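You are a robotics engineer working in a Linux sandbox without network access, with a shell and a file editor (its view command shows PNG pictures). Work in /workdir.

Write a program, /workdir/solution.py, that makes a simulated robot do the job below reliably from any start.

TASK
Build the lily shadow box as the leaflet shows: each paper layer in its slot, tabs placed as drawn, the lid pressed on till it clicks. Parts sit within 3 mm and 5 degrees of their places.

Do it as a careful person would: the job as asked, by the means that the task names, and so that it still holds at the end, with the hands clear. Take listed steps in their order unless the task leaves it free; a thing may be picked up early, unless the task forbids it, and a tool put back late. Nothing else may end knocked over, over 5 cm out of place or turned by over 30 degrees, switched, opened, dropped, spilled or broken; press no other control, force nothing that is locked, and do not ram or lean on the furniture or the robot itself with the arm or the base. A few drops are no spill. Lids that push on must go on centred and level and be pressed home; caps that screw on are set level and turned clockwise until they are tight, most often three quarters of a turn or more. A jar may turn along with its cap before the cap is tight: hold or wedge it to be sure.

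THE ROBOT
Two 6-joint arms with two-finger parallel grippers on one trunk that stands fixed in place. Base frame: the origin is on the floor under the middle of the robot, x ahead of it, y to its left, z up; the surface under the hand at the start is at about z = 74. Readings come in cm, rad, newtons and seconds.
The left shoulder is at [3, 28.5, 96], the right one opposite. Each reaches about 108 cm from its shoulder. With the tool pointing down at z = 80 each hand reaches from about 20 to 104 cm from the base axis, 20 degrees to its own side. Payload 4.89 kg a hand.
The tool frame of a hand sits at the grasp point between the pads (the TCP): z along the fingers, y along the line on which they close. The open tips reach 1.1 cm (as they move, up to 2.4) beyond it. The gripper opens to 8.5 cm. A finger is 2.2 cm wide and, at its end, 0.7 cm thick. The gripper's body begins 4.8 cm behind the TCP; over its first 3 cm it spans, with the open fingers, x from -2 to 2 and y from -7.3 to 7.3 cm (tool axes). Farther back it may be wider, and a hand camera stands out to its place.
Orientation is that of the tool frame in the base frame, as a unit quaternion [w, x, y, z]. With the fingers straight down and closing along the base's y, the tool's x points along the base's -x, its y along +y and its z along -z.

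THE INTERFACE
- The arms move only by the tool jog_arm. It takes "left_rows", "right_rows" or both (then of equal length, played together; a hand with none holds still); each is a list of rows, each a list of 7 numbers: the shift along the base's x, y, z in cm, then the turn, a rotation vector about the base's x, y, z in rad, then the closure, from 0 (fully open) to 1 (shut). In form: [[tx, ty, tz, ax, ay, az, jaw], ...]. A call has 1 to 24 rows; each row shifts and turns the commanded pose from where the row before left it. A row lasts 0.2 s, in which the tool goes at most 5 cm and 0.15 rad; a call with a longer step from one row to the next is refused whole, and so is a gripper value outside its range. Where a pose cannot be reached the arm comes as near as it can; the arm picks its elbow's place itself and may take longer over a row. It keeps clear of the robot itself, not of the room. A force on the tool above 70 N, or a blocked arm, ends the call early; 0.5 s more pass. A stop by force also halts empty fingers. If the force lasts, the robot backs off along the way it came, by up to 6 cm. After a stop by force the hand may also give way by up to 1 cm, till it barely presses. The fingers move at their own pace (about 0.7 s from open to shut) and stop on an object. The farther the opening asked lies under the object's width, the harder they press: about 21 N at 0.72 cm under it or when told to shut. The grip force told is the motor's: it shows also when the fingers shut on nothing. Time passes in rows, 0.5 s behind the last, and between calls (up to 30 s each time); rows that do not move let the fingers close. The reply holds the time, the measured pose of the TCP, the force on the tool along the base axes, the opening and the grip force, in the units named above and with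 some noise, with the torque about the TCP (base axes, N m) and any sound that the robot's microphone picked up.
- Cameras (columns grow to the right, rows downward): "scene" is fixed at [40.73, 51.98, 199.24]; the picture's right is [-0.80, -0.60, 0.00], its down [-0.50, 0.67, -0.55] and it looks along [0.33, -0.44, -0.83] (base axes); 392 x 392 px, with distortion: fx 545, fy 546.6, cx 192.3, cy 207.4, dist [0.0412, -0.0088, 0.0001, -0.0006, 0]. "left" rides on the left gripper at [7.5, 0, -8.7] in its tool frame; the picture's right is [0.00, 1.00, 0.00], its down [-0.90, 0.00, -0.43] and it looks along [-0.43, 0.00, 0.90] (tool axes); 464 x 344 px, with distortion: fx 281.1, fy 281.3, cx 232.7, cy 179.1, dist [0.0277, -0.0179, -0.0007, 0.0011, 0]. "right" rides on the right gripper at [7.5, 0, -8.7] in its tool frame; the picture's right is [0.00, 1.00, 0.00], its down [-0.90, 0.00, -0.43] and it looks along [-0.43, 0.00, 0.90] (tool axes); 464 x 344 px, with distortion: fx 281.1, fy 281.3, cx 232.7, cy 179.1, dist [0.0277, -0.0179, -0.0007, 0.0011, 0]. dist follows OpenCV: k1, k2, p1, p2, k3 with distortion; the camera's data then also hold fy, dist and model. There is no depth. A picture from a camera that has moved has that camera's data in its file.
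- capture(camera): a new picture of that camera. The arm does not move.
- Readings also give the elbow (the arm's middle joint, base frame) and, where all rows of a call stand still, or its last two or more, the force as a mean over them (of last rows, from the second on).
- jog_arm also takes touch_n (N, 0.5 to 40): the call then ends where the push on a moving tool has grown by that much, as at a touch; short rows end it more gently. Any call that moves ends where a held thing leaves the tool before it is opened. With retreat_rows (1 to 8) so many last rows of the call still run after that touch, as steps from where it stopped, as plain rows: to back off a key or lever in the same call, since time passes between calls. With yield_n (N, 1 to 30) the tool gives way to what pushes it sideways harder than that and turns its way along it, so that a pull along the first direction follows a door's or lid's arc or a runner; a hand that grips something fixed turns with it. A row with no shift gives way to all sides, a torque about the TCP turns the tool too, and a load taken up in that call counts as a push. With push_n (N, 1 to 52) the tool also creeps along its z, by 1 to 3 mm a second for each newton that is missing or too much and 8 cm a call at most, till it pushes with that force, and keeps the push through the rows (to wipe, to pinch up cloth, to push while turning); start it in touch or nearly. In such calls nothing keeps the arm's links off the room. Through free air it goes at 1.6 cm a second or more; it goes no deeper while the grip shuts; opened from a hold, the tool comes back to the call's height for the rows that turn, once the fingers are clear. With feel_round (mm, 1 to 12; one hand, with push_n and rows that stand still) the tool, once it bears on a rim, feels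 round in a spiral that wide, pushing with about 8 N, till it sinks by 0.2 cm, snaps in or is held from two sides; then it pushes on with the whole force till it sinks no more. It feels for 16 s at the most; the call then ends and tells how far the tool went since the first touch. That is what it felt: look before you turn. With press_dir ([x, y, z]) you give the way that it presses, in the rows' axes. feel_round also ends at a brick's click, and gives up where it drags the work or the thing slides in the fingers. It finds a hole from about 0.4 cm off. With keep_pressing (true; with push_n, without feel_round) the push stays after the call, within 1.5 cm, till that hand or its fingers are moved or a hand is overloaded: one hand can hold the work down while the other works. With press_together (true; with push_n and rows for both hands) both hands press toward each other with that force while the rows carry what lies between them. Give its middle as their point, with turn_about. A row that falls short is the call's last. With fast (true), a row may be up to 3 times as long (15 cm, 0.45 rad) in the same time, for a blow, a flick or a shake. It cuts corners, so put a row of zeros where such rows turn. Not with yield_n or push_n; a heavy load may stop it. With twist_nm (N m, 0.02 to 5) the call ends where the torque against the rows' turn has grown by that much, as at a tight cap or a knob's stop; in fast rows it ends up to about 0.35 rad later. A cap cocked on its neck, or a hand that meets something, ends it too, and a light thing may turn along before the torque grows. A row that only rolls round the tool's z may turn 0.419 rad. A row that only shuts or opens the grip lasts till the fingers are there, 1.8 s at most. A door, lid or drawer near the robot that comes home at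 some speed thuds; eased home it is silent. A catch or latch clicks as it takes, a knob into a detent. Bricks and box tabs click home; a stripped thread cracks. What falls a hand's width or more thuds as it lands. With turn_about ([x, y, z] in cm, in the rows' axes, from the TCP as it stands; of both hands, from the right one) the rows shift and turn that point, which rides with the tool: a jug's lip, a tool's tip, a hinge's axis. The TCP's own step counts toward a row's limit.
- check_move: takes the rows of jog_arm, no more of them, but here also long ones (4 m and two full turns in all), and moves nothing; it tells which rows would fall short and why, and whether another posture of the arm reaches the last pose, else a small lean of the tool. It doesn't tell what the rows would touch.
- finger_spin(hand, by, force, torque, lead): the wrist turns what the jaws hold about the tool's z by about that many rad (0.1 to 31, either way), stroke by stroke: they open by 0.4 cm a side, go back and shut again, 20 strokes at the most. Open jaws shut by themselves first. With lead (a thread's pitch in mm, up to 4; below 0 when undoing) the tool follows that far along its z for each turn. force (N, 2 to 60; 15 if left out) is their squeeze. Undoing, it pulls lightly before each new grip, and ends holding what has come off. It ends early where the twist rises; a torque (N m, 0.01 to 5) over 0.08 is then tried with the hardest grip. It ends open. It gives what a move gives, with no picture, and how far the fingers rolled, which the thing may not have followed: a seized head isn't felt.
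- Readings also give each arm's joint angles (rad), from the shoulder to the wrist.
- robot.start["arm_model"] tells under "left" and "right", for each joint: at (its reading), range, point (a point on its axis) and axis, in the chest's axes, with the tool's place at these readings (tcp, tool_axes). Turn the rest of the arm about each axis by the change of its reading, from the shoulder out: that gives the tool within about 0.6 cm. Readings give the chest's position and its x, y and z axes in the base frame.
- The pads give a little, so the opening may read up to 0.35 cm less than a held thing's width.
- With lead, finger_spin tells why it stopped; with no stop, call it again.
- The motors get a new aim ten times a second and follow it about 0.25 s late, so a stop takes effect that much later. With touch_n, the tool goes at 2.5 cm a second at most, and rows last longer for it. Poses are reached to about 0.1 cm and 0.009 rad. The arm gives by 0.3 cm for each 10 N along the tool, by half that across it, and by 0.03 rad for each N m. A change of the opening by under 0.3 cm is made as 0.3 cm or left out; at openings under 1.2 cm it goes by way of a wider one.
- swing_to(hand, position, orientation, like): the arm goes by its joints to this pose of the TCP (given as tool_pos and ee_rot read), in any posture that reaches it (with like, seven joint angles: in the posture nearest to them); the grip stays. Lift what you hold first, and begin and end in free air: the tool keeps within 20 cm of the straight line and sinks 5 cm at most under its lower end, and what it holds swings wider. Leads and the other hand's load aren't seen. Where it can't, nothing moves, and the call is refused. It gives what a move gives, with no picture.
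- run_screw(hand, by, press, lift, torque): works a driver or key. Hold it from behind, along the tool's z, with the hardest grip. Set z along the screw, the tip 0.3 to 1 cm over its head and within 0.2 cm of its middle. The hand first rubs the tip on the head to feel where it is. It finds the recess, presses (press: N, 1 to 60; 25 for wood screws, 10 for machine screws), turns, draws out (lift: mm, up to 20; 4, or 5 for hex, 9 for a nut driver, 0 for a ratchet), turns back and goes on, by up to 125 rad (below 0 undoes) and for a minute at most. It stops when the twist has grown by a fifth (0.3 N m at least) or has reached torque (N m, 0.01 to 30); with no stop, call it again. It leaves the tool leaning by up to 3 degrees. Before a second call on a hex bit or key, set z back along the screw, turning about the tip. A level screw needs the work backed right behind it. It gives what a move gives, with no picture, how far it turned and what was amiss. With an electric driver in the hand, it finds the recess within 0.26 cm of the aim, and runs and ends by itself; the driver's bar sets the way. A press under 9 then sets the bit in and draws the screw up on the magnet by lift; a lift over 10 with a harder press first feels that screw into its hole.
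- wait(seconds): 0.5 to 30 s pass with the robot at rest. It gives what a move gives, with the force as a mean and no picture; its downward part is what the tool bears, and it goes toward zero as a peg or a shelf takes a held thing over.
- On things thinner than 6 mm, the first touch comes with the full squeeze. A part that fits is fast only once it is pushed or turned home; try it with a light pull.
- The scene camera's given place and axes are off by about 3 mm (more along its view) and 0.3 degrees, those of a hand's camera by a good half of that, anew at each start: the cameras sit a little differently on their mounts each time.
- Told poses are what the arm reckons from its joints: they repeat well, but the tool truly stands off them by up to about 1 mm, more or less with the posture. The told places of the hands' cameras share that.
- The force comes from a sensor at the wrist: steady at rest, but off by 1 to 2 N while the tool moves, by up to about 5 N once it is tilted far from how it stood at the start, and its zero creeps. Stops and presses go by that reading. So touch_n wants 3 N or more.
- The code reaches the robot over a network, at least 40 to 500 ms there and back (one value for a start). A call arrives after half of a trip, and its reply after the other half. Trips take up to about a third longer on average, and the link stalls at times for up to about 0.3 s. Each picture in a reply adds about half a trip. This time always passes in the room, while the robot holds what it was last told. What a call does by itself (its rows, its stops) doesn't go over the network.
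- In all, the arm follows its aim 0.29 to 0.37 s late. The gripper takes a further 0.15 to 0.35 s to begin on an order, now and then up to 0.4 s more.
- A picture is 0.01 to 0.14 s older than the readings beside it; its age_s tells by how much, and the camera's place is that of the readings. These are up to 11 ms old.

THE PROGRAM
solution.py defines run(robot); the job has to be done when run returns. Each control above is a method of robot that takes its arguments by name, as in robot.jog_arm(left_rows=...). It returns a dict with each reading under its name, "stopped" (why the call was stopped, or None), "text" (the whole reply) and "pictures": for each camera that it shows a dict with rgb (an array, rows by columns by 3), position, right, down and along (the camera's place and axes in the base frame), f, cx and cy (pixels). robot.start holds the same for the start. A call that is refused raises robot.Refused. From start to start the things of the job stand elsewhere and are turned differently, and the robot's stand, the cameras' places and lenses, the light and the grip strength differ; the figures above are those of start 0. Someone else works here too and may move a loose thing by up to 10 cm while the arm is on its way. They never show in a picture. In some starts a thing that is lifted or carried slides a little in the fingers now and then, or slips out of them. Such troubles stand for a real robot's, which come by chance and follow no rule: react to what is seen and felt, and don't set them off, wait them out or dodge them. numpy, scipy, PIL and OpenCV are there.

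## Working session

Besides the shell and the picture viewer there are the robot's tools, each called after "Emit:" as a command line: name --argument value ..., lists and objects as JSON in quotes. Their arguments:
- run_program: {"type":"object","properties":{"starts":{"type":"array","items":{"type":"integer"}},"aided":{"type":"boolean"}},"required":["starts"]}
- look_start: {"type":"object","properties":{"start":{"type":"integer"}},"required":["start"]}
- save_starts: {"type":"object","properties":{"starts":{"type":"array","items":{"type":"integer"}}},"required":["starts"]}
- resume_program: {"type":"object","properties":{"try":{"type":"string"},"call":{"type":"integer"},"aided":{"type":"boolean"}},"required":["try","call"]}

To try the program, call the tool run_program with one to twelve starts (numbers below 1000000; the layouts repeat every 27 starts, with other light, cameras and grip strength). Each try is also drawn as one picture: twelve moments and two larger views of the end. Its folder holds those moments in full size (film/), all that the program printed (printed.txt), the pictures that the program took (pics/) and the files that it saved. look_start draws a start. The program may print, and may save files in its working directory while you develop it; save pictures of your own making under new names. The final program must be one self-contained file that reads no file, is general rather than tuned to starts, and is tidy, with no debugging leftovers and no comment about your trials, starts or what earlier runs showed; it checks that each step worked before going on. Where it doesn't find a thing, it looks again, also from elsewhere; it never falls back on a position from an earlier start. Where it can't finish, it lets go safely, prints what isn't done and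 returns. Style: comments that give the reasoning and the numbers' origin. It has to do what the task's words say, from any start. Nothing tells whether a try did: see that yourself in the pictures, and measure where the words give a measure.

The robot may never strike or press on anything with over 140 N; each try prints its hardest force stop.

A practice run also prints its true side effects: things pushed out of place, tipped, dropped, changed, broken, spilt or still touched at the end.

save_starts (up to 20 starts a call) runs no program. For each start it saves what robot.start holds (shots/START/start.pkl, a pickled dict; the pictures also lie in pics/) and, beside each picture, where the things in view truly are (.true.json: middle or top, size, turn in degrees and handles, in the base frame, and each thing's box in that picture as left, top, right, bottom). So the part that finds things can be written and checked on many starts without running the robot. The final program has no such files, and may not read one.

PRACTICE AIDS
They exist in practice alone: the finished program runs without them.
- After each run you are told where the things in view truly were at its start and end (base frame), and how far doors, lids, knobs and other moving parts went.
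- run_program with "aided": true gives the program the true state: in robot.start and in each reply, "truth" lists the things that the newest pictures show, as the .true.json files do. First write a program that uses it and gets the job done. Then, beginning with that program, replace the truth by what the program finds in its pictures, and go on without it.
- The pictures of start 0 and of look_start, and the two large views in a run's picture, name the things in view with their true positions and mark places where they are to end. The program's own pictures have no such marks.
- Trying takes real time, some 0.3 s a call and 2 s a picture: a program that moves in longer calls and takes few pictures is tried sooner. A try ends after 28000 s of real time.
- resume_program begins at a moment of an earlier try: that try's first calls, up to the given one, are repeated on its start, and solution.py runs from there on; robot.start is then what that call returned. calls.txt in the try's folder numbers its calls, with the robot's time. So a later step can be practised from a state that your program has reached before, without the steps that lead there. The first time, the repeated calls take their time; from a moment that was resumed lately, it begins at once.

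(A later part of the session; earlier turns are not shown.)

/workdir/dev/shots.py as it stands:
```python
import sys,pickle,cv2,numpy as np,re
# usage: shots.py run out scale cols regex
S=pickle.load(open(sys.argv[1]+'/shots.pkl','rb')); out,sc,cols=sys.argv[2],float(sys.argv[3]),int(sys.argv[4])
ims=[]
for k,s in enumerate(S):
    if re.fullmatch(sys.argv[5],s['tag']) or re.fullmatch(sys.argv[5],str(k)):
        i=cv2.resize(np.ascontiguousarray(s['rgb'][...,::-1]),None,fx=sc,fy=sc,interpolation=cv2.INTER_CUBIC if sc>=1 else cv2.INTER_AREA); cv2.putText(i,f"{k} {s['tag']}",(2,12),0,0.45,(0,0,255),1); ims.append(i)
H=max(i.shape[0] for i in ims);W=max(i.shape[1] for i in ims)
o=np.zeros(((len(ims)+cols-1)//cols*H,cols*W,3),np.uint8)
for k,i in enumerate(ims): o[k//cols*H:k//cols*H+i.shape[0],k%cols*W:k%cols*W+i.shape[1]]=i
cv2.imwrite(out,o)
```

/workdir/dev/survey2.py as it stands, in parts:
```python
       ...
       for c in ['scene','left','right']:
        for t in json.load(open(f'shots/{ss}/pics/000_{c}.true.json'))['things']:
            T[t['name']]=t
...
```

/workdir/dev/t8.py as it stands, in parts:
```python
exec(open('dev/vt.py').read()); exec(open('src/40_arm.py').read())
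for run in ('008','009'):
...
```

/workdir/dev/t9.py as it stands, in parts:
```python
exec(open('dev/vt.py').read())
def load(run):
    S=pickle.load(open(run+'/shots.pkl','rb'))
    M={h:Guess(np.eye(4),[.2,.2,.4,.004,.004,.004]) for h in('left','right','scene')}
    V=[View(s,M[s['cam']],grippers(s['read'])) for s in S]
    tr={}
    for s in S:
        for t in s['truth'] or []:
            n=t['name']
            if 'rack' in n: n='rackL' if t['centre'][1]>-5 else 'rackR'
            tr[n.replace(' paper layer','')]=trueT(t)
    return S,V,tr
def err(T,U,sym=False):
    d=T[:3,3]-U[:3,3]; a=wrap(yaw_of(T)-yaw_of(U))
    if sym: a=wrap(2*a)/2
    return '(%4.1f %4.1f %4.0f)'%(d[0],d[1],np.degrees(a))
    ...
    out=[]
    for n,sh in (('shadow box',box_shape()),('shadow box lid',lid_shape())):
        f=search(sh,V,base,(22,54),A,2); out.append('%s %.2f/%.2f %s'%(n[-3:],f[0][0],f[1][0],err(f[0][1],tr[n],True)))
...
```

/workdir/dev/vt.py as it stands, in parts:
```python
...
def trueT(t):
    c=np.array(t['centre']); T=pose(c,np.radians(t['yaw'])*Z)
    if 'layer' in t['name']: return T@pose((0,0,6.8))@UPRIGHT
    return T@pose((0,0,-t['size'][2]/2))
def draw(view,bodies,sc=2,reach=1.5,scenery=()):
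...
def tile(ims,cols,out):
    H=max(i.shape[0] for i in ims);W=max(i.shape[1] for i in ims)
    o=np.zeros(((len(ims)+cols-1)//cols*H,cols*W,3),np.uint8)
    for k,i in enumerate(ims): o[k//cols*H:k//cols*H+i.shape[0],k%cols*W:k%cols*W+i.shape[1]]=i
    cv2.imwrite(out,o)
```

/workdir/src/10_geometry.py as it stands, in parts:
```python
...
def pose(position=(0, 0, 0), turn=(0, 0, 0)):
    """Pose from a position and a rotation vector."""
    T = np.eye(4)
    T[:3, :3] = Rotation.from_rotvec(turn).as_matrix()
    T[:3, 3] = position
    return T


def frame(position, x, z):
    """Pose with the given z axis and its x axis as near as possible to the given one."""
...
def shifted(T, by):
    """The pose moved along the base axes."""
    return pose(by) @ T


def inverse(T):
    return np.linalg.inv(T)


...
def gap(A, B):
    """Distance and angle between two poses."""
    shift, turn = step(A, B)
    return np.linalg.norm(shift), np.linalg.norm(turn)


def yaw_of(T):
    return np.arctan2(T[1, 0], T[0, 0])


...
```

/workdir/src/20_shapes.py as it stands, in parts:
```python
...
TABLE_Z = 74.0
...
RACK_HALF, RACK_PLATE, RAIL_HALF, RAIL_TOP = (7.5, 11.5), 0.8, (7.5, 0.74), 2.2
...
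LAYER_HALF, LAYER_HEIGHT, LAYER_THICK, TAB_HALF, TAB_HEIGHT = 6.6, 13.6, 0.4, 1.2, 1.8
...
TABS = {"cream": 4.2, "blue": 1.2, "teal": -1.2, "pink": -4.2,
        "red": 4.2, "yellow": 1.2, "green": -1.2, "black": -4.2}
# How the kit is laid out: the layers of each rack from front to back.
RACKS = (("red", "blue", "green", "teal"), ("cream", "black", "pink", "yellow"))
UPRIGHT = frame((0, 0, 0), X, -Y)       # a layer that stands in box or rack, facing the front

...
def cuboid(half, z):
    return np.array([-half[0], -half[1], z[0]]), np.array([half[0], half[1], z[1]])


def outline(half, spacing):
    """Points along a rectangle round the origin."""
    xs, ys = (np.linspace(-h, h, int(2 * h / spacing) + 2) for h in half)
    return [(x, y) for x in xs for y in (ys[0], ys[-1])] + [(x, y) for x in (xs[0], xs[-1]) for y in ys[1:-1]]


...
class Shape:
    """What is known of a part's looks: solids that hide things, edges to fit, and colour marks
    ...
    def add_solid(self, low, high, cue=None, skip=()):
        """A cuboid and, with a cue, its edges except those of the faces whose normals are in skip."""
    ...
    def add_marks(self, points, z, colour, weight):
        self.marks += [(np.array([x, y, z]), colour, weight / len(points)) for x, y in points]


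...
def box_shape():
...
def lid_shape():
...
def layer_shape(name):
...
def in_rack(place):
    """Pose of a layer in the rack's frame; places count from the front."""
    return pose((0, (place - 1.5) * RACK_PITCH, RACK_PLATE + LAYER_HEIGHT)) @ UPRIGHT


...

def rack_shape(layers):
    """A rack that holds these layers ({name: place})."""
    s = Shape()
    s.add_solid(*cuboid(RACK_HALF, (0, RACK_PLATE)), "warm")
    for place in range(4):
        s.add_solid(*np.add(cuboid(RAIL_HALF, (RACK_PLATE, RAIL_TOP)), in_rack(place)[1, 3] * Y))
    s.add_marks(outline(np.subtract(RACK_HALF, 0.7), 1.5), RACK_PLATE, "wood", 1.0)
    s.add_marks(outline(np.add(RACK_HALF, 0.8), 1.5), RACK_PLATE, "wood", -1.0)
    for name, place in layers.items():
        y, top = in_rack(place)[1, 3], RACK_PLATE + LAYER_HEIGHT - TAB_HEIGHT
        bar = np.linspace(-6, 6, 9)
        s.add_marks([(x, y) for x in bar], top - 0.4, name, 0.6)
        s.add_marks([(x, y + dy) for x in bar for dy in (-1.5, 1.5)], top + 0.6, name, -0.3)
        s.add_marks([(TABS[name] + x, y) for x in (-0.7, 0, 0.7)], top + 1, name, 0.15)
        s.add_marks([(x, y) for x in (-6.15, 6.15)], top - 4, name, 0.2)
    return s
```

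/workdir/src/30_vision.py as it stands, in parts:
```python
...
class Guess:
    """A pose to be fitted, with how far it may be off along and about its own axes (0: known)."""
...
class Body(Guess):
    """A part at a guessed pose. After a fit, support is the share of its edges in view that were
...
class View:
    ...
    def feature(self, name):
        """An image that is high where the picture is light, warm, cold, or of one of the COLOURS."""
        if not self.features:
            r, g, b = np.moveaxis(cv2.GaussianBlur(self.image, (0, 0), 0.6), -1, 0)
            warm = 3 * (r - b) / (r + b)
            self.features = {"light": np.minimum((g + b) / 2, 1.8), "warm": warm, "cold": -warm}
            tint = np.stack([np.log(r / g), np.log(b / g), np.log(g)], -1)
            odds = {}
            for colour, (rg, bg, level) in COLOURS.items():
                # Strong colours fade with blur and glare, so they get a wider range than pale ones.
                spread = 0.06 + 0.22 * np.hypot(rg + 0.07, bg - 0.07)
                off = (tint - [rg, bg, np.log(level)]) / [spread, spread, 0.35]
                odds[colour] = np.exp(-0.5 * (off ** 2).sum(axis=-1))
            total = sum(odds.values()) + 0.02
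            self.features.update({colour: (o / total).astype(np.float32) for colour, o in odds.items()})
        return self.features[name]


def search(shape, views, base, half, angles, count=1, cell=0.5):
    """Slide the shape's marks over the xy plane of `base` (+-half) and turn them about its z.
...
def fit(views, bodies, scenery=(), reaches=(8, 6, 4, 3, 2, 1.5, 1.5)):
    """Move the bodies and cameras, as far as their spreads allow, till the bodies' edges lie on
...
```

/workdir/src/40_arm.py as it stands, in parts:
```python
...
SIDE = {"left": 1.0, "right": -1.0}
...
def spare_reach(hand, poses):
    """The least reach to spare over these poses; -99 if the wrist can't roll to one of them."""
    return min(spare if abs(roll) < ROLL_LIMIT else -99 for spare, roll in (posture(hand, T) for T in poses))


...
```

```bash
cd /workdir && cat > dev/layouts.py <<'E'
exec(open('dev/vt.py').read()); exec(open('src/40_arm.py').read())
LAY=[]
for s in range(27):
    T={}
    for ss in (s,s+27):
      if ss<40:
       for c in ['scene','left','right']:
        for t in json.load(open(f'shots/{ss}/pics/000_{c}.true.json'))['things']: T[t['name'].replace(' paper layer','')]=t
    racks=[]
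    for names in RACKS:
        P=[(trueT(T[n])@inverse(in_rack(k))) for k,n in enumerate(names) if n in T]
        R=P[0].copy(); R[:3,3]=np.mean([p[:3,3] for p in P],0); R[2,3]=74; racks.append(R)
    LAY.append(dict(box=trueT(T['shadow box']),lid=trueT(T['shadow box lid']),racks=racks))
pickle.dump(LAY,open('dev/layouts.pkl','wb'))
def grip(name,tilt):
    t=TABS[name]; sg=np.sign(t)
    return pose((t,-1.3,0))@pose(turn=tilt*Z)@frame((0,2.4,0),sg*X,-Y)
for s,L in enumerate(LAY):
    o=[]
    for h,R,names in zip(SIDE,L['racks'],RACKS):
        for k in (2,3):
            n=names[k]
            def sp(t):
                G=R@in_rack(k)@grip(n,t); return spare_reach(h,[G,shifted(G,[0,0,2.2]),shifted(G,np.array([0,0,15.3])-3*R[:3,1])])
            o.append('%s %5.1f (%5.1f)'%(n,sp(0),max(sp(t) for t in np.linspace(-.4,.4,9))))
    print('%2d'%s,*o,[np.round([*R[:2,3],np.degrees(yaw_of(R))]).tolist() for R in L['racks']])
E
python3 dev/layouts.py
```

```text
 0 green   9.4 ( 15.2) teal   4.7 ( 10.1) pink   7.5 ( 11.5) yellow   4.0 (  7.0) [[74.0, 7.0, -85.0], [82.0, -38.0, -106.0]]
 1 green  13.3 ( 16.9) teal   8.1 ( 11.5) pink  12.4 ( 12.8) yellow   6.7 (  7.9) [[75.0, 27.0, -118.0], [77.0, -27.0, -74.0]]
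 2 green   7.6 ( 12.0) teal   2.6 (  6.7) pink  11.7 ( 16.7) yellow   8.8 ( 12.7) [[84.0, 34.0, -71.0], [74.0, -22.0, -98.0]]
 3 green  10.7 ( 13.7) teal   5.5 (  8.3) pink   7.6 ( 11.3) yellow   3.9 (  6.7) [[79.0, 26.0, -85.0], [81.0, -26.0, -96.0]]
 4 green   6.4 (  7.2) teal   0.9 (  1.7) pink  14.1 ( 15.1) yellow   9.1 (  9.3) [[83.0, 27.0, -95.0], [74.0, -26.0, -80.0]]
 5 green   0.4 (  1.9) teal  -5.1 ( -3.7) pink  10.7 ( 12.8) yellow   6.2 (  7.4) [[88.0, 19.0, -111.0], [79.0, -35.0, -94.0]]
 6 green   5.7 (  6.6) teal   0.2 (  1.0) pink  15.0 ( 18.1) yellow  11.1 ( 13.1) [[82.0, 19.0, -109.0], [74.0, -38.0, -101.0]]
 7 green   2.9 (  6.4) teal  -2.5 (  0.8) pink   6.7 (  7.7) yellow   0.8 (  2.4) [[87.0, 28.0, -116.0], [83.0, -27.0, -73.0]]
 8 green   9.6 ( 11.4) teal   4.2 (  5.8) pink   6.5 ( 12.0) yellow   3.9 (  8.5) [[81.0, 38.0, -100.0], [80.0, -20.0, -101.0]]
 9 green   0.3 (  0.9) teal  -5.3 ( -4.7) pink   5.7 ( 14.6) yellow   5.9 ( 14.0) [[90.0, 25.0, -96.0], [78.0, -18.0, -122.0]]
10 green   0.4 (  1.5) teal  -5.2 ( -4.1) pink   5.8 ( 13.2) yellow   4.6 ( 11.0) [[89.0, 20.0, -97.0], [83.0, -39.0, -127.0]]
11 green  12.5 ( 21.5) teal   9.1 ( 17.7) pink  10.8 ( 18.0) yellow   9.4 ( 15.7) [[75.0, 19.0, -55.0], [76.0, -27.0, -116.0]]
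12 green   8.3 (  9.7) teal   2.8 (  4.2) pink   6.2 (  9.9) yellow   2.5 (  5.3) [[80.0, 23.0, -109.0], [82.0, -27.0, -96.0]]
13 green  14.0 ( 18.6) teal   9.0 ( 13.2) pink   6.9 ( 11.0) yellow   3.4 (  6.6) [[75.0, 29.0, -122.0], [82.0, -31.0, -101.0]]
14 green  13.7 ( 16.0) teal   8.4 ( 10.6) pink   7.2 ( 10.1) yellow   0.6 (  3.9) [[75.0, 27.0, -88.0], [82.0, -20.0, -58.0]]
15 green  13.0 ( 19.0) teal   8.4 ( 14.0) pink  10.0 ( 14.8) yellow   7.0 ( 10.8) [[74.0, 17.0, -77.0], [77.0, -24.0, -99.0]]
16 green  -0.2 (  5.3) teal  -5.1 (  0.0) pink   8.9 (  9.9) yellow   3.8 (  4.1) [[89.0, 18.0, -76.0], [81.0, -29.0, -84.0]]
17 green  12.2 ( 14.1) teal   6.9 (  8.7) pink  -2.8 (  1.2) yellow  -6.4 ( -3.2) [[77.0, 29.0, -88.0], [90.0, -19.0, -94.0]]
18 green  11.7 ( 16.9) teal   6.9 ( 11.8) pink   8.8 ( 13.5) yellow   5.7 (  9.4) [[77.0, 22.0, -76.0], [79.0, -28.0, -102.0]]
19 green   1.5 (  4.7) teal  -3.9 ( -0.8) pink   2.0 (  5.8) yellow  -1.7 (  1.2) [[88.0, 23.0, -85.0], [86.0, -22.0, -94.0]]
20 green   4.1 (  7.7) teal  -1.1 (  2.3) pink   5.4 (  7.4) yellow  -0.9 (  1.6) [[85.0, 22.0, -84.0], [86.0, -30.0, -70.0]]
21 green   4.2 (  6.0) teal  -1.3 (  0.4) pink  10.4 ( 12.0) yellow   5.7 (  6.4) [[86.0, 31.0, -105.0], [78.0, -26.0, -84.0]]
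22 green   3.4 (  7.0) teal  -1.8 (  1.5) pink   0.2 (  6.4) yellow  -1.9 (  3.4) [[88.0, 39.0, -72.0], [86.0, -17.0, -104.0]]
23 green  10.0 ( 15.8) teal   5.3 ( 10.7) pink   9.7 ( 13.1) yellow   5.9 (  8.3) [[78.0, 21.0, -74.0], [78.0, -23.0, -91.0]]
24 green   3.5 (  4.4) teal  -2.1 ( -1.2) pink  -2.9 (  0.6) yellow  -6.8 ( -4.1) [[88.0, 32.0, -90.0], [90.0, -17.0, -90.0]]
25 green   4.9 (  8.7) teal  -0.3 (  3.2) pink  -6.2 ( -2.0) yellow  -9.7 ( -6.3) [[86.0, 33.0, -75.0], [93.0, -15.0, -93.0]]
26 green  13.7 ( 15.4) teal   8.4 ( 10.0) pink   8.1 ( 15.7) yellow   7.1 ( 13.8) [[75.0, 24.0, -93.0], [77.0, -20.0, -113.0]]
```

```bash
cd /workdir && cat dev/e2.py dev/e3.py; grep -v "^ *\[" runs/007_start0/printed.txt | cut -c1-220 | head -30; python3 - <<'E'
import pickle
d=pickle.load(open('shots/0/start.pkl','rb')); print(d['text'][:1500]); print(d['arm_model']['left']['range'])
E
```

```text
def T(b,n): return [t for t in b.truth if t['name']==n]
def grip(b,h,j):
    b.jaw[h]=j; b.jog(h,[[0,0,0,0,0,0,j]]); b.jog(h,[[0,0,0,0,0,0,j]]*3); print('grip',b.last[h+'_grip_width'],b.last[h+'_grasp_force'],b.last[h+'_contact_force'])
def run(robot):
    b=Bot(robot); b.truth=robot.start['truth']
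    h='right'
    ex,ey,ez=axes(-177); c=np.array([85.3,-9.5,86.8])
    b.move('left',[50,35,112])
    p=c+ey*4.2+ez*(-3+2.3)
    R=frame([0,0,-1],-ey)
    b.jaw[h]=0.62
    travel(b,h,p+[0,0,6],R); b.shot(h)
    b.move(h,p,R,step=1); grip(b,h,1); b.shot(h)
    b.move(h,p+[0,0,2],R,step=.5); b.last=robot.wait(seconds=1); print(b.last['right_contact_force'],b.last['right_moment']); b.shot(h); b.shot('scene')
    R2=rv([0,0,0.7])@R; p2=p+[1,-6,0]
    b.move(h,p2+[0,0,2],R2,step=1,rstep=.05); b.move(h,p2,R2,step=.5,touch_n=5); grip(b,h,.62); b.move(h,p2+[0,0,8]); b.shot(h)
    print(T(b,'shadow box'),[t for t in b.shots[-1]['truth'] if t['name']=='shadow box'])
    b.move(h,[60,-30,112])
    # rack
    h='left'; ex,ey,ez=axes(-85); c=np.array([73.8,7.3,74])
    z=unit(ex*np.sin(0.9)-ez*np.cos(0.9))
    tip=c-ey*2.9-ex*6.0+ez*1.9
    R=frame(z,ey); p=tip-2.3*z
    q,m=ik(h,p,R); print(q,m)
    if abs(q[5])>2.9 or R[2,0]<0: R=frame(z,-ey)
    b.jaw[h]=0.6
    travel(b,h,p-z*16,R); b.shot(h); b.move(h,p-5*z,R,step=1,touch_n=5); b.shot(h);b.move(h,p,R,step=1,touch_n=5); grip(b,h,1); b.shot(h); b.shot('scene')
    b.move(h,p+[0,7,0],R,step=.5,touch_n=15); b.shot('scene'); grip(b,h,.6); b.move(h,b.pose(h)[0]-16*z)
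    b.save()
def T(b,n): return [t for t in b.truth if t['name']==n][0]
def grip(b,h,j):
    b.jaw[h]=j; b.jog(h,[[0,0,0,0,0,0,j]]); b.jog(h,[[0,0,0,0,0,0,j]]*3); print('grip',b.last[h+'_grip_width'],b.last[h+'_grasp_force'],b.last[h+'_contact_force'])
L=[('cream',4.2,'right'),('blue',1.4,'left'),('teal',-1.6,'left'),('pink',-4.4,'right'),('red',4.2,'left'),('yellow',1.2,'right'),('green',-1.6,'left'),('black',-4.4,'right')]
def run(robot):
    b=Bot(robot); b.truth=robot.start['truth']
    bx=T(b,'shadow box'); bc=np.array(bx['centre']); bex,bey,ez=axes(bx['yaw'])
    for k,(n,tx,h) in enumerate(L):
        o='left' if h=='right' else 'right'; sg=SIDE[h]
        t=T(b,n+' paper layer'); c=np.array(t['centre']); ex,ey,ez=axes(t['yaw'])
        # watcher
        eye=np.array([50,-12*sg+bc[1],103]); p,R=cam_pose(eye,[bc[0],bc[1],91],[0,1,0])
        b.jaw[o]=0; travel(b,o,np.array([55,-35*sg,110]),frame([0,0,-1],[0,1,0]))
        s=np.sign(tx)
        mk=lambda ex: np.column_stack([s*ex,np.cross([0,0,-1],s*ex),[0,0,-1]])
        R=mk(ex); p=c+ex*tx; p[2]=89.5
        b.jaw[h]=0.7
        travel(b,h,p+[-6,0,8],R); b.move(h,p+[0,0,4],R); b.shot(h,'pre'+n)
        b.move(h,p,R,step=1,touch_n=6); grip(b,h,1); b.shot(h,'grip'+n)
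        b.move(h,p+[0,0,2.5],R,step=1); b.move(h,p+[0,0,14]-ey*3,R,step=2); b.shot(h,'lift'+n)
        R=mk(bex); p=bc+bex*tx+bey*(3.15-0.9*k); p[2]=89.5+12.5
        travel(b,h,np.array([68,p[1],104]),R)
        b.move(h,p+[0,0,2],R)
        pw,Rw=cam_pose(eye,[bc[0],bc[1],91],[0,1,0])
        travel(b,o,pw,Rw); b.shot(o,'watchhi'+n)
        b.move(h,p,R,step=1); b.move(h,p,R); b.shot(h,'over'+n)
        print([t for t in b.shots[-1]['truth'] if t['name'] in(n+' paper layer','shadow box')])
        b.move(h,p-[0,0,12.4],R,step=.5,touch_n=4); b.shot(h,'in'+n)
        print([t for t in b.shots[-1]['truth'] if t['name'] in(n+' paper layer','shadow box')])
        grip(b,h,.85); b.move(h,b.pose(h)[0]+[0,0,6],R); 
        travel(b,o,np.array([55,-35*sg,110]),frame([0,0,-1],[0,1,0]))
        b.save()
    b.shot(h)
    b.save()
left move [ 50  35 112] err [-0.05 -0.03 -0.08] 0.004 [-0.15  -0.159  0.     1.777  1.616  1.567 -0.15 ] [ 0.1 -0.7 -0.5]
right travel [ 85.52  -13.694  92.1  ] [-0.01  -0.016 -0.05 ] [0.183 0.944 0.746 1.689 1.571 0.13 ] 5.6 [0.183 0.946 0.    0.742 1.686 1.576 0.133] minz 92.1
right move [ 85.52  -13.694  86.1  ] err [-0.04  -0.016  0.07 ] 0.004 [0.182 0.976 0.    0.841 1.82  1.571 0.131] [0.2 0.1 0.3]
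grip 0.91 20.2 [0.1, -0.9, 0.4]
right move [ 85.52  -13.694  88.1  ] err [ 0.    -0.006 -0.09 ] 0.004 [0.183 0.967 0.    0.808 1.775 1.574 0.133] [-0.1  0.4 -4.9]
right move [ 86.52  -19.694  88.1  ] err [0.12  0.014 0.09 ] 0.001 [ 0.11   0.941  0.     0.853  1.794  1.571 -0.642] [-0.2  0.7 -3.8]
stopped stopped in row 5 (right hand): the force on the tool changed by as much as was asked; the commanded pose now lies on the row's line, as far along as the tool got
right move [ 86.52  -19.694  86.1  ] err [0.04  0.044 0.2  ] 0.002 [ 0.108  0.953  0.     0.878  1.831  1.569 -0.642] [-0.2 -0.1 -3.1]
grip 3.29 0.0 [0.1, 0.2, 0.2]
right move [ 86.52  -19.694  94.1  ] err [ 0.01  -0.036  0.02 ] 0.000 [ 0.108  0.906  0.     0.764  1.67   1.569 -0.642] [-0.3  0.  -0.7]
right move [ 60 -30 112] err [-0.04 -0.02 -0.01] 0.003 [-0.026  0.105  0.     1.52   1.627  1.569 -0.778] [-0.2 -0.1 -0.1]
left travel [69.139 27.305 87.275] [0.021 0.015 0.005] [-0.287  0.555  1.789  2.099  0.696  1.256] 30.5 [-0.286  0.555  0.     1.785  2.093  0.7    1.255] minz 87.3
left move [69.89  18.721 80.438] err [-0.05  -0.101 -0.008] 0.006 [-0.145  0.719  0.     1.801  2.456  0.67   1.484] [-0.7  0.7 -0.6]
left move [70.231 14.819 77.33 ] err [-0.021  0.021  0.03 ] 0.006 [-0.084  0.806  0.     1.775  2.594  0.67   1.585] [-1.1  0.5 -0.5]
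grip 1.48 21.0 [-0.9, 0.7, -1.2]
left move [70.231 21.819 77.33 ] err [-0.001 -0.039  0.01 ] 0.005 [-0.195  0.773  0.     1.789  2.429  0.674  1.4  ] [-1.1 -1.9  0.1]
grip 3.44 0.1 [-1.1, 0.3, -0.9]
left move [69.148 34.386 87.276] err [-0.008 -0.006  0.004] 0.002 [-0.396  0.557  0.     1.744  1.939  0.731  1.101] [-1.1 -0.2 -0.9]
time_s: 0.0
left_tool_pos: [53.09, 17.79, 110.24]
left_ee_rot: [-0.001, 0.0, 1.0, 0.0]
left_contact_force: [0.0, 0.0, 0.0]
left_moment: [0.0, 0.0, 0.0]
left_grip_width: 8.51
left_grasp_force: 0.0
left_joint angles: [0.218, 0.054, 0.0, 1.62, 1.672, 1.571, 0.218]
left_elbow: [8.1, 40.78, 138.4]
right_tool_pos: [61.43, -35.31, 111.18]
right_ee_rot: [0.0, 0.0, 1.0, 0.0]
right_contact_force: [0.0, 0.0, 0.0]
right_moment: [0.0, 0.0, 0.0]
right_grip_width: 8.51
right_grasp_force: 0.1
right_joint angles: [-0.122, 0.12, 0.0, 1.522, 1.642, 1.571, -0.12]
right_elbow: [11.1, -41.91, 138.2]
chest position: [0.02, -0.02, 96.01]
chest axes: [[1.0, 0.0, 0.0], [0.0, 1.0, 0.0], [0.0, 0.0, 1.0]]
[[-2.96706, 2.96706], [-1.65806, 1.95477], [0.0, 0.0], [0.03491, 2.86234], [-1.15192, 4.76475], [-2.96706, 2.96706], [-3.05433, 3.05433]]
```

```bash
cd /workdir && python3 dev/shots.py runs/008_start6 view/a.png 0.9 3 '0|1|2|3|4|5|6|7|8'; python3 - <<'E'
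import pickle
S=pickle.load(open('runs/008_start6/shots.pkl','rb')); print([(k,s['tag']) for k,s in enumerate(S)])
E
```

```text
[(0, 'precream'), (1, 'gripcream'), (2, 'liftcream'), (3, 'watchhicream'), (4, 'overcream'), (5, 'incream'), (6, 'preblue'), (7, 'gripblue'), (8, 'liftblue'), (9, 'watchhiblue'), (10, 'overblue'), (11, 'inblue'), (12, 'preteal'), (13, 'gripteal'), (14, 'liftteal'), (15, 'watchhiteal'), (16, 'overteal'), (17, 'inteal'), (18, 'prepink'), (19, 'grippink'), (20, 'liftpink'), (21, 'watchhipink'), (22, 'overpink'), (23, 'inpink'), (24, 'prered'), (25, 'gripred'), (26, 'liftred'), (27, 'watchhired'), (28, 'overred'), (29, 'inred'), (30, 'preyellow'), (31, 'gripyellow'), (32, 'liftyellow'), (33, 'watchhiyellow'), (34, 'overyellow'), (35, 'inyellow'), (36, 'pregreen'), (37, 'gripgreen'), (38, 'liftgreen'), (39, 'watchhigreen'), (40, 'overgreen'), (41, 'ingreen'), (42, 'preblack'), (43, 'gripblack'), (44, 'liftblack'), (45, 'watchhiblack'), (46, 'overblack'), (47, 'inblack'), (48, '')]
```

View /workdir/view/a.png

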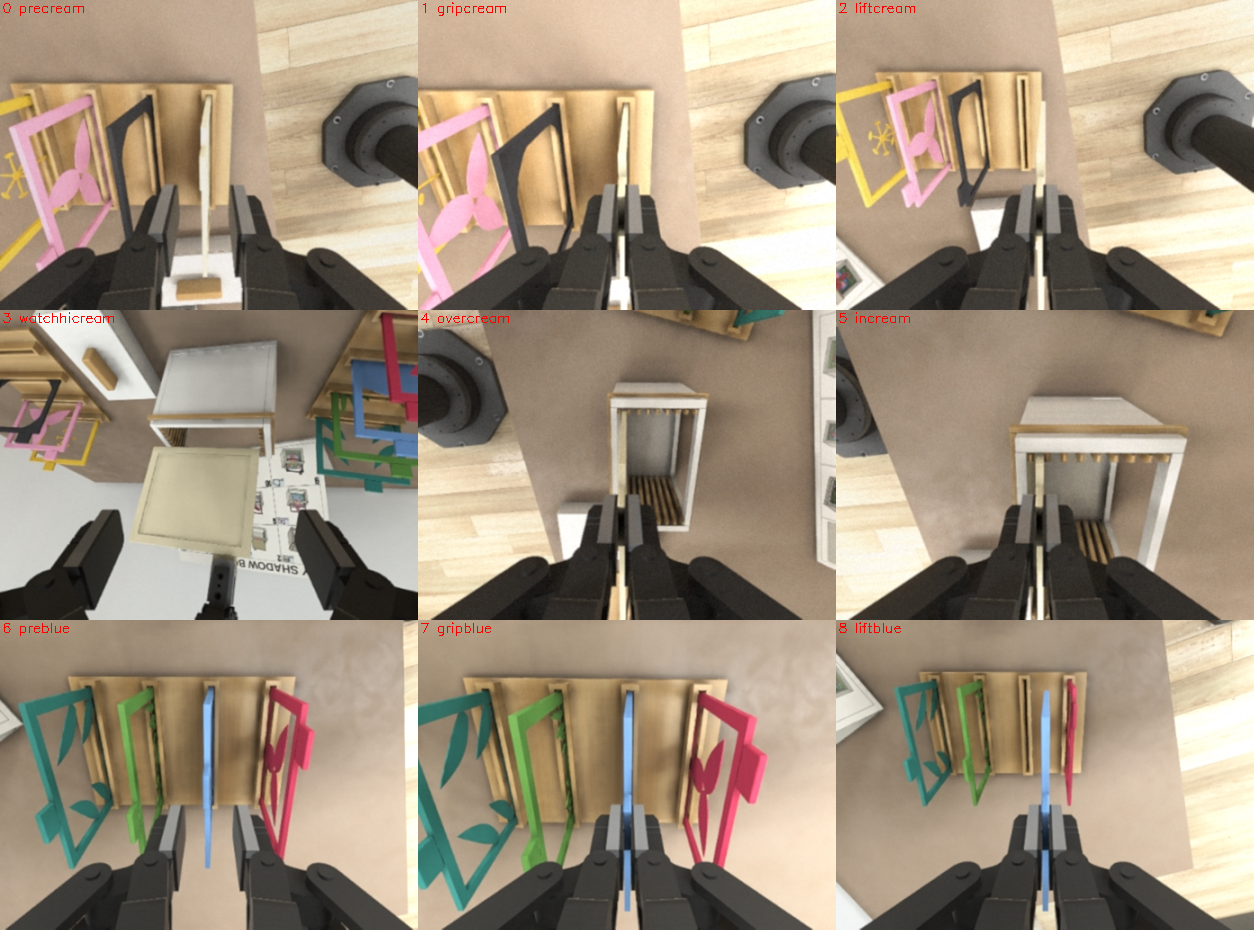

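```bash
cd /workdir && python3 - <<'E'
import re
p='src/20_shapes.py'; s=open(p).read()
s=s.replace('''# How the kit is laid out: the layers of each rack from front to back.
RACKS = (("red", "blue", "green", "teal"), ("cream", "black", "pink", "yellow"))
''','')
i=s.index('def rack_shape')
s=s[:i]+'''def rack_shape(filled):
    """A rack with layers in these places."""
    s = Shape()
    s.add_solid(*cuboid(RACK_HALF, (0, RACK_PLATE)), "warm")
    for place in range(4):
        s.add_solid(*np.add(cuboid(RAIL_HALF, (RACK_PLATE, RAIL_TOP)), in_rack(place)[1, 3] * Y))
    s.add_marks(outline(np.subtract(RACK_HALF, 0.7), 1.5), RACK_PLATE, "wood", 1.0)
    s.add_marks(outline(np.add(RACK_HALF, 0.8), 1.5), RACK_PLATE, "wood", -1.0)
    for place in filled:
        y, top = in_rack(place)[1, 3], RACK_PLATE + LAYER_HEIGHT - TAB_HEIGHT
        bar = np.linspace(-6, 6, 9)
        s.add_marks([(x, y) for x in bar], top - 0.4, "paper", 0.4)
        s.add_marks([(x, y + dy) for x in bar for dy in (-1.5, 1.5)], top + 0.6, "paper", -0.2)
        s.add_marks([(x, y) for x in (-6.15, 6.15)], top - 4, "paper", 0.15)
    return s
'''
open(p,'w').write(s)
p='src/30_vision.py'; s=open(p).read()
s=s.replace('''for colour, o in odds.items()})
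''','''for colour, o in odds.items()})
            self.features["paper"] = sum(self.features[colour] for colour in TABS)
''')
open(p,'w').write(s)
E
echo 'RACKS = (("red", "blue", "green", "teal"), ("cream", "black", "pink", "yellow"))' >> dev/vt.py
cat > dev/t10.py <<'E'
exec(open('dev/t9.py').read().split("if __name__")[0])
from scipy.optimize import linear_sum_assignment
FL=[.6,.6,.05,0,0,.05]
for run in sorted(glob.glob('runs/010*')):
    S,V,tr=load(run); t0=time.time(); V=V[1:]
    base=pose((80,0,TABLE_Z)); A=np.radians(np.arange(-180,0,5))
    sh=rack_shape(range(4))
    f=search(sh,V,base,(22,54),A,12)
    F=[f[0],next(x for x in f if gap(x[1],f[0][1])[0]>15)]; F.sort(key=lambda x:-x[1][1,3])
    racks=[Body(sh,T,FL) for _,T in F]
    o=['%.2f'%x[0] for x in F]+['third %.2f'%max([x[0] for x in f if min(gap(x[1],y[1])[0] for y in F)>15]+[0])]
    box,lid=[Body(s_,search(s_,V,base,(22,54),A)[0][1],FL) for s_ in (box_shape(),lid_shape())]
    slots=[(r,k) for r in racks for k in range(4)]
    sc=np.array([[[search(layer_shape(n),V,r.T@in_rack(k)@pose(turn=fl*Y),(.5,.5),[0])[0][0] for fl in (0,np.pi)] for r,k in slots] for n in TABS])
    i,j=linear_sum_assignment(-sc.max(2))
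    names=list(TABS); L=[Body(layer_shape(names[a]),slots[b][0].T@in_rack(slots[b][1]),[.4,.05,.4,.03,.02,0]) for a,b in zip(i,j)]
    ok=[names[a] for a in np.argsort(j)]==[n for r in RACKS for n in r]
    for v in V: v.sway=Guess(np.eye(4),[.05]*3+[.0005]*3)
    fit(V,[box,lid,*racks],L)
    print(run[-2:],*o,ok,'sc',sc[i,j,0].round(2),'facing',(sc[i,j,0]-sc[i,j,1]).round(2))
    print('   ',*['%.2f %s'%(b.support,err(b.T,tr[n],True) if n in tr else '') for b,n in zip([box,lid,*racks],['shadow box','shadow box lid','rackL','rackR'])],'%.1fs'%(time.time()-t0))
    fit(V,L,[box,lid,*racks],(4,3,2,1.5)); print('   ',np.array([b.support for b in L]).round(2))
    if run[-2:]=='36': tile([draw(v,[box,lid,*racks,*L],sc=1.5) for v in V],2,'view/a.png')
E
python3 dev/t10.py
```

```text
27 1.92 1.60 third 0.00 True sc [0.53 0.24 0.73 0.53 0.25 0.48 0.66 0.62] facing [0.16 0.01 0.32 0.38 0.09 0.32 0.31 0.35]
    0.95 ( 0.1  0.1    0) 0.99 (-0.0  0.1   -0) 0.78 (-0.0  0.2    0) 0.76 ( 0.1 -0.2   -0) 3.7s
    [0.97 0.93 0.93 0.92 0.44 0.85 0.85 0.94]
28 1.61 1.79 third 0.00 True sc [0.25 0.37 0.44 0.48 0.49 0.63 0.48 0.39] facing [0.08 0.24 0.17 0.13 0.12 0.27 0.2  0.22]
    0.97 ( 0.1 -0.3    0) 1.00 (-0.1 -0.2    0) 0.82 (-0.2 -0.2    0) 0.81 (-0.0 -0.5    0) 3.5s
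    [0.94 0.88 0.93 0.91 0.96 0.91 0.91 0.95]
29 1.78 2.03 third 0.00 True sc [0.35 0.85 0.7  0.59 0.83 0.76 0.64 0.51] facing [0.12 0.37 0.35 0.28 0.38 0.38 0.25 0.22]
    0.99 ( 0.2  0.0   -0) 0.99 ( 0.1  0.1   -0) 0.88 ( 0.3  0.2    0) 0.88 ( 0.1 -0.1    0) 3.5s
    [0.98 0.85 0.92 0.91 0.96 0.91 0.84 0.95]
30 1.92 1.89 third 0.00 True sc [0.33 0.58 0.75 0.52 0.28 0.7  0.68 0.63] facing [ 0.06  0.17  0.38  0.3  -0.03  0.36  0.27  0.34]
    0.99 ( 0.1  0.1   -0) 1.00 (-0.1  0.2   -0) 0.90 (-0.0  0.3   -0) 0.89 ( 0.1 -0.1    0) 3.6s
    [0.99 0.93 0.96 0.85 0.95 0.94 0.93 0.98]
31 1.84 1.68 third 0.00 True sc [0.15 0.89 0.6  0.47 0.68 0.56 0.52 0.38] facing [-0.01  0.35  0.28  0.18  0.37  0.33  0.22  0.23]
    0.92 ( 0.2 -0.0    0) 1.00 ( 0.1 -0.1    0) 0.76 ( 0.1  0.0    0) 0.68 ( 0.1 -0.1    0) 3.7s
    [0.97 0.92 0.8  0.94 0.93 0.92 0.83 0.85]
32 1.68 1.71 third 0.00 True sc [0.41 0.3  0.67 0.72 0.25 0.77 0.63 0.66] facing [0.1  0.19 0.33 0.33 0.05 0.37 0.29 0.31]
    0.97 (-0.0 -0.0    0) 1.00 (-0.1 -0.0    0) 0.79 ( 0.0  0.2    0) 0.74 (-0.1 -0.4    0) 3.6s
    [0.99 0.87 0.86 0.87 0.9  0.84 0.81 0.97]
33 1.77 1.78 third 0.00 True sc [0.36 0.27 0.67 0.66 0.38 0.5  0.57 0.71] facing [0.1  0.11 0.34 0.36 0.1  0.28 0.26 0.37]
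    0.97 ( 0.2 -0.1   -1) 1.00 ( 0.1 -0.2   -0) 0.82 ( 0.2 -0.0    0) 0.79 ( 0.0 -0.2    0) 3.5s
    [0.97 0.89 0.89 0.93 0.95 0.89 0.85 0.99]
34 1.93 1.62 third 0.00 True sc [0.29 0.62 0.73 0.52 0.52 0.5  0.7  0.52] facing [0.14 0.23 0.36 0.25 0.26 0.3  0.31 0.26]
    0.99 ( 0.0  0.1    0) 1.00 (-0.0  0.1    0) 0.78 (-0.1  0.2    0) 0.79 ( 0.0 -0.1    0) 3.4s
    [1.   0.93 0.88 0.95 0.93 0.85 0.91 0.98]
35 1.91 1.81 third 0.00 True sc [0.24 0.7  0.62 0.64 0.6  0.69 0.55 0.6 ] facing [-0.04  0.3   0.27  0.37  0.32  0.34  0.29  0.35]
    0.94 ( 0.3  0.1   -0) 1.00 ( 0.2  0.2    0) 0.89 ( 0.3  0.3    0) 0.80 ( 0.3  0.0    0) 3.3s
    [0.97 0.96 0.91 0.93 0.98 0.92 0.79 0.93]
36 1.85 1.96 third 0.00 True sc [0.29 0.57 0.7  0.59 0.54 0.69 0.66 0.64] facing [0.08 0.26 0.34 0.37 0.22 0.36 0.29 0.38]
    0.97 ( 0.2  0.2   -0) 0.97 ( 0.1  0.3   -0) 0.70 ( 0.3  0.3   -0) 0.86 ( 0.1  0.1    0) 3.5s
    [0.95 0.89 0.76 0.93 0.94 0.89 0.83 0.92]
37 1.91 1.52 third 0.00 True sc [0.56 0.55 0.65 0.54 0.49 0.3  0.62 0.71] facing [ 0.21  0.23  0.34  0.39  0.17 -0.    0.28  0.35]
    0.97 ( 0.0  0.0    0) 1.00 (-0.1  0.1    0) 0.86 ( 0.1  0.2   -0) 0.93 ( 0.1 -0.3    0) 3.4s
    [0.99 0.89 0.7  0.93 0.94 1.   0.9  0.97]
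38 1.86 1.87 third 0.00 True sc [0.38 0.28 0.76 0.7  0.36 0.76 0.66 0.6 ] facing [0.07 0.1  0.36 0.37 0.08 0.34 0.3  0.34]
    1.00 (-0.1 -0.1   -0) 0.99 (-0.2 -0.0    0) 0.78 (-0.2  0.1    0) 0.96 (-0.1 -0.2   -0) 3.5s
    [0.93 0.89 0.92 0.95 0.83 0.9  0.85 0.97]
```

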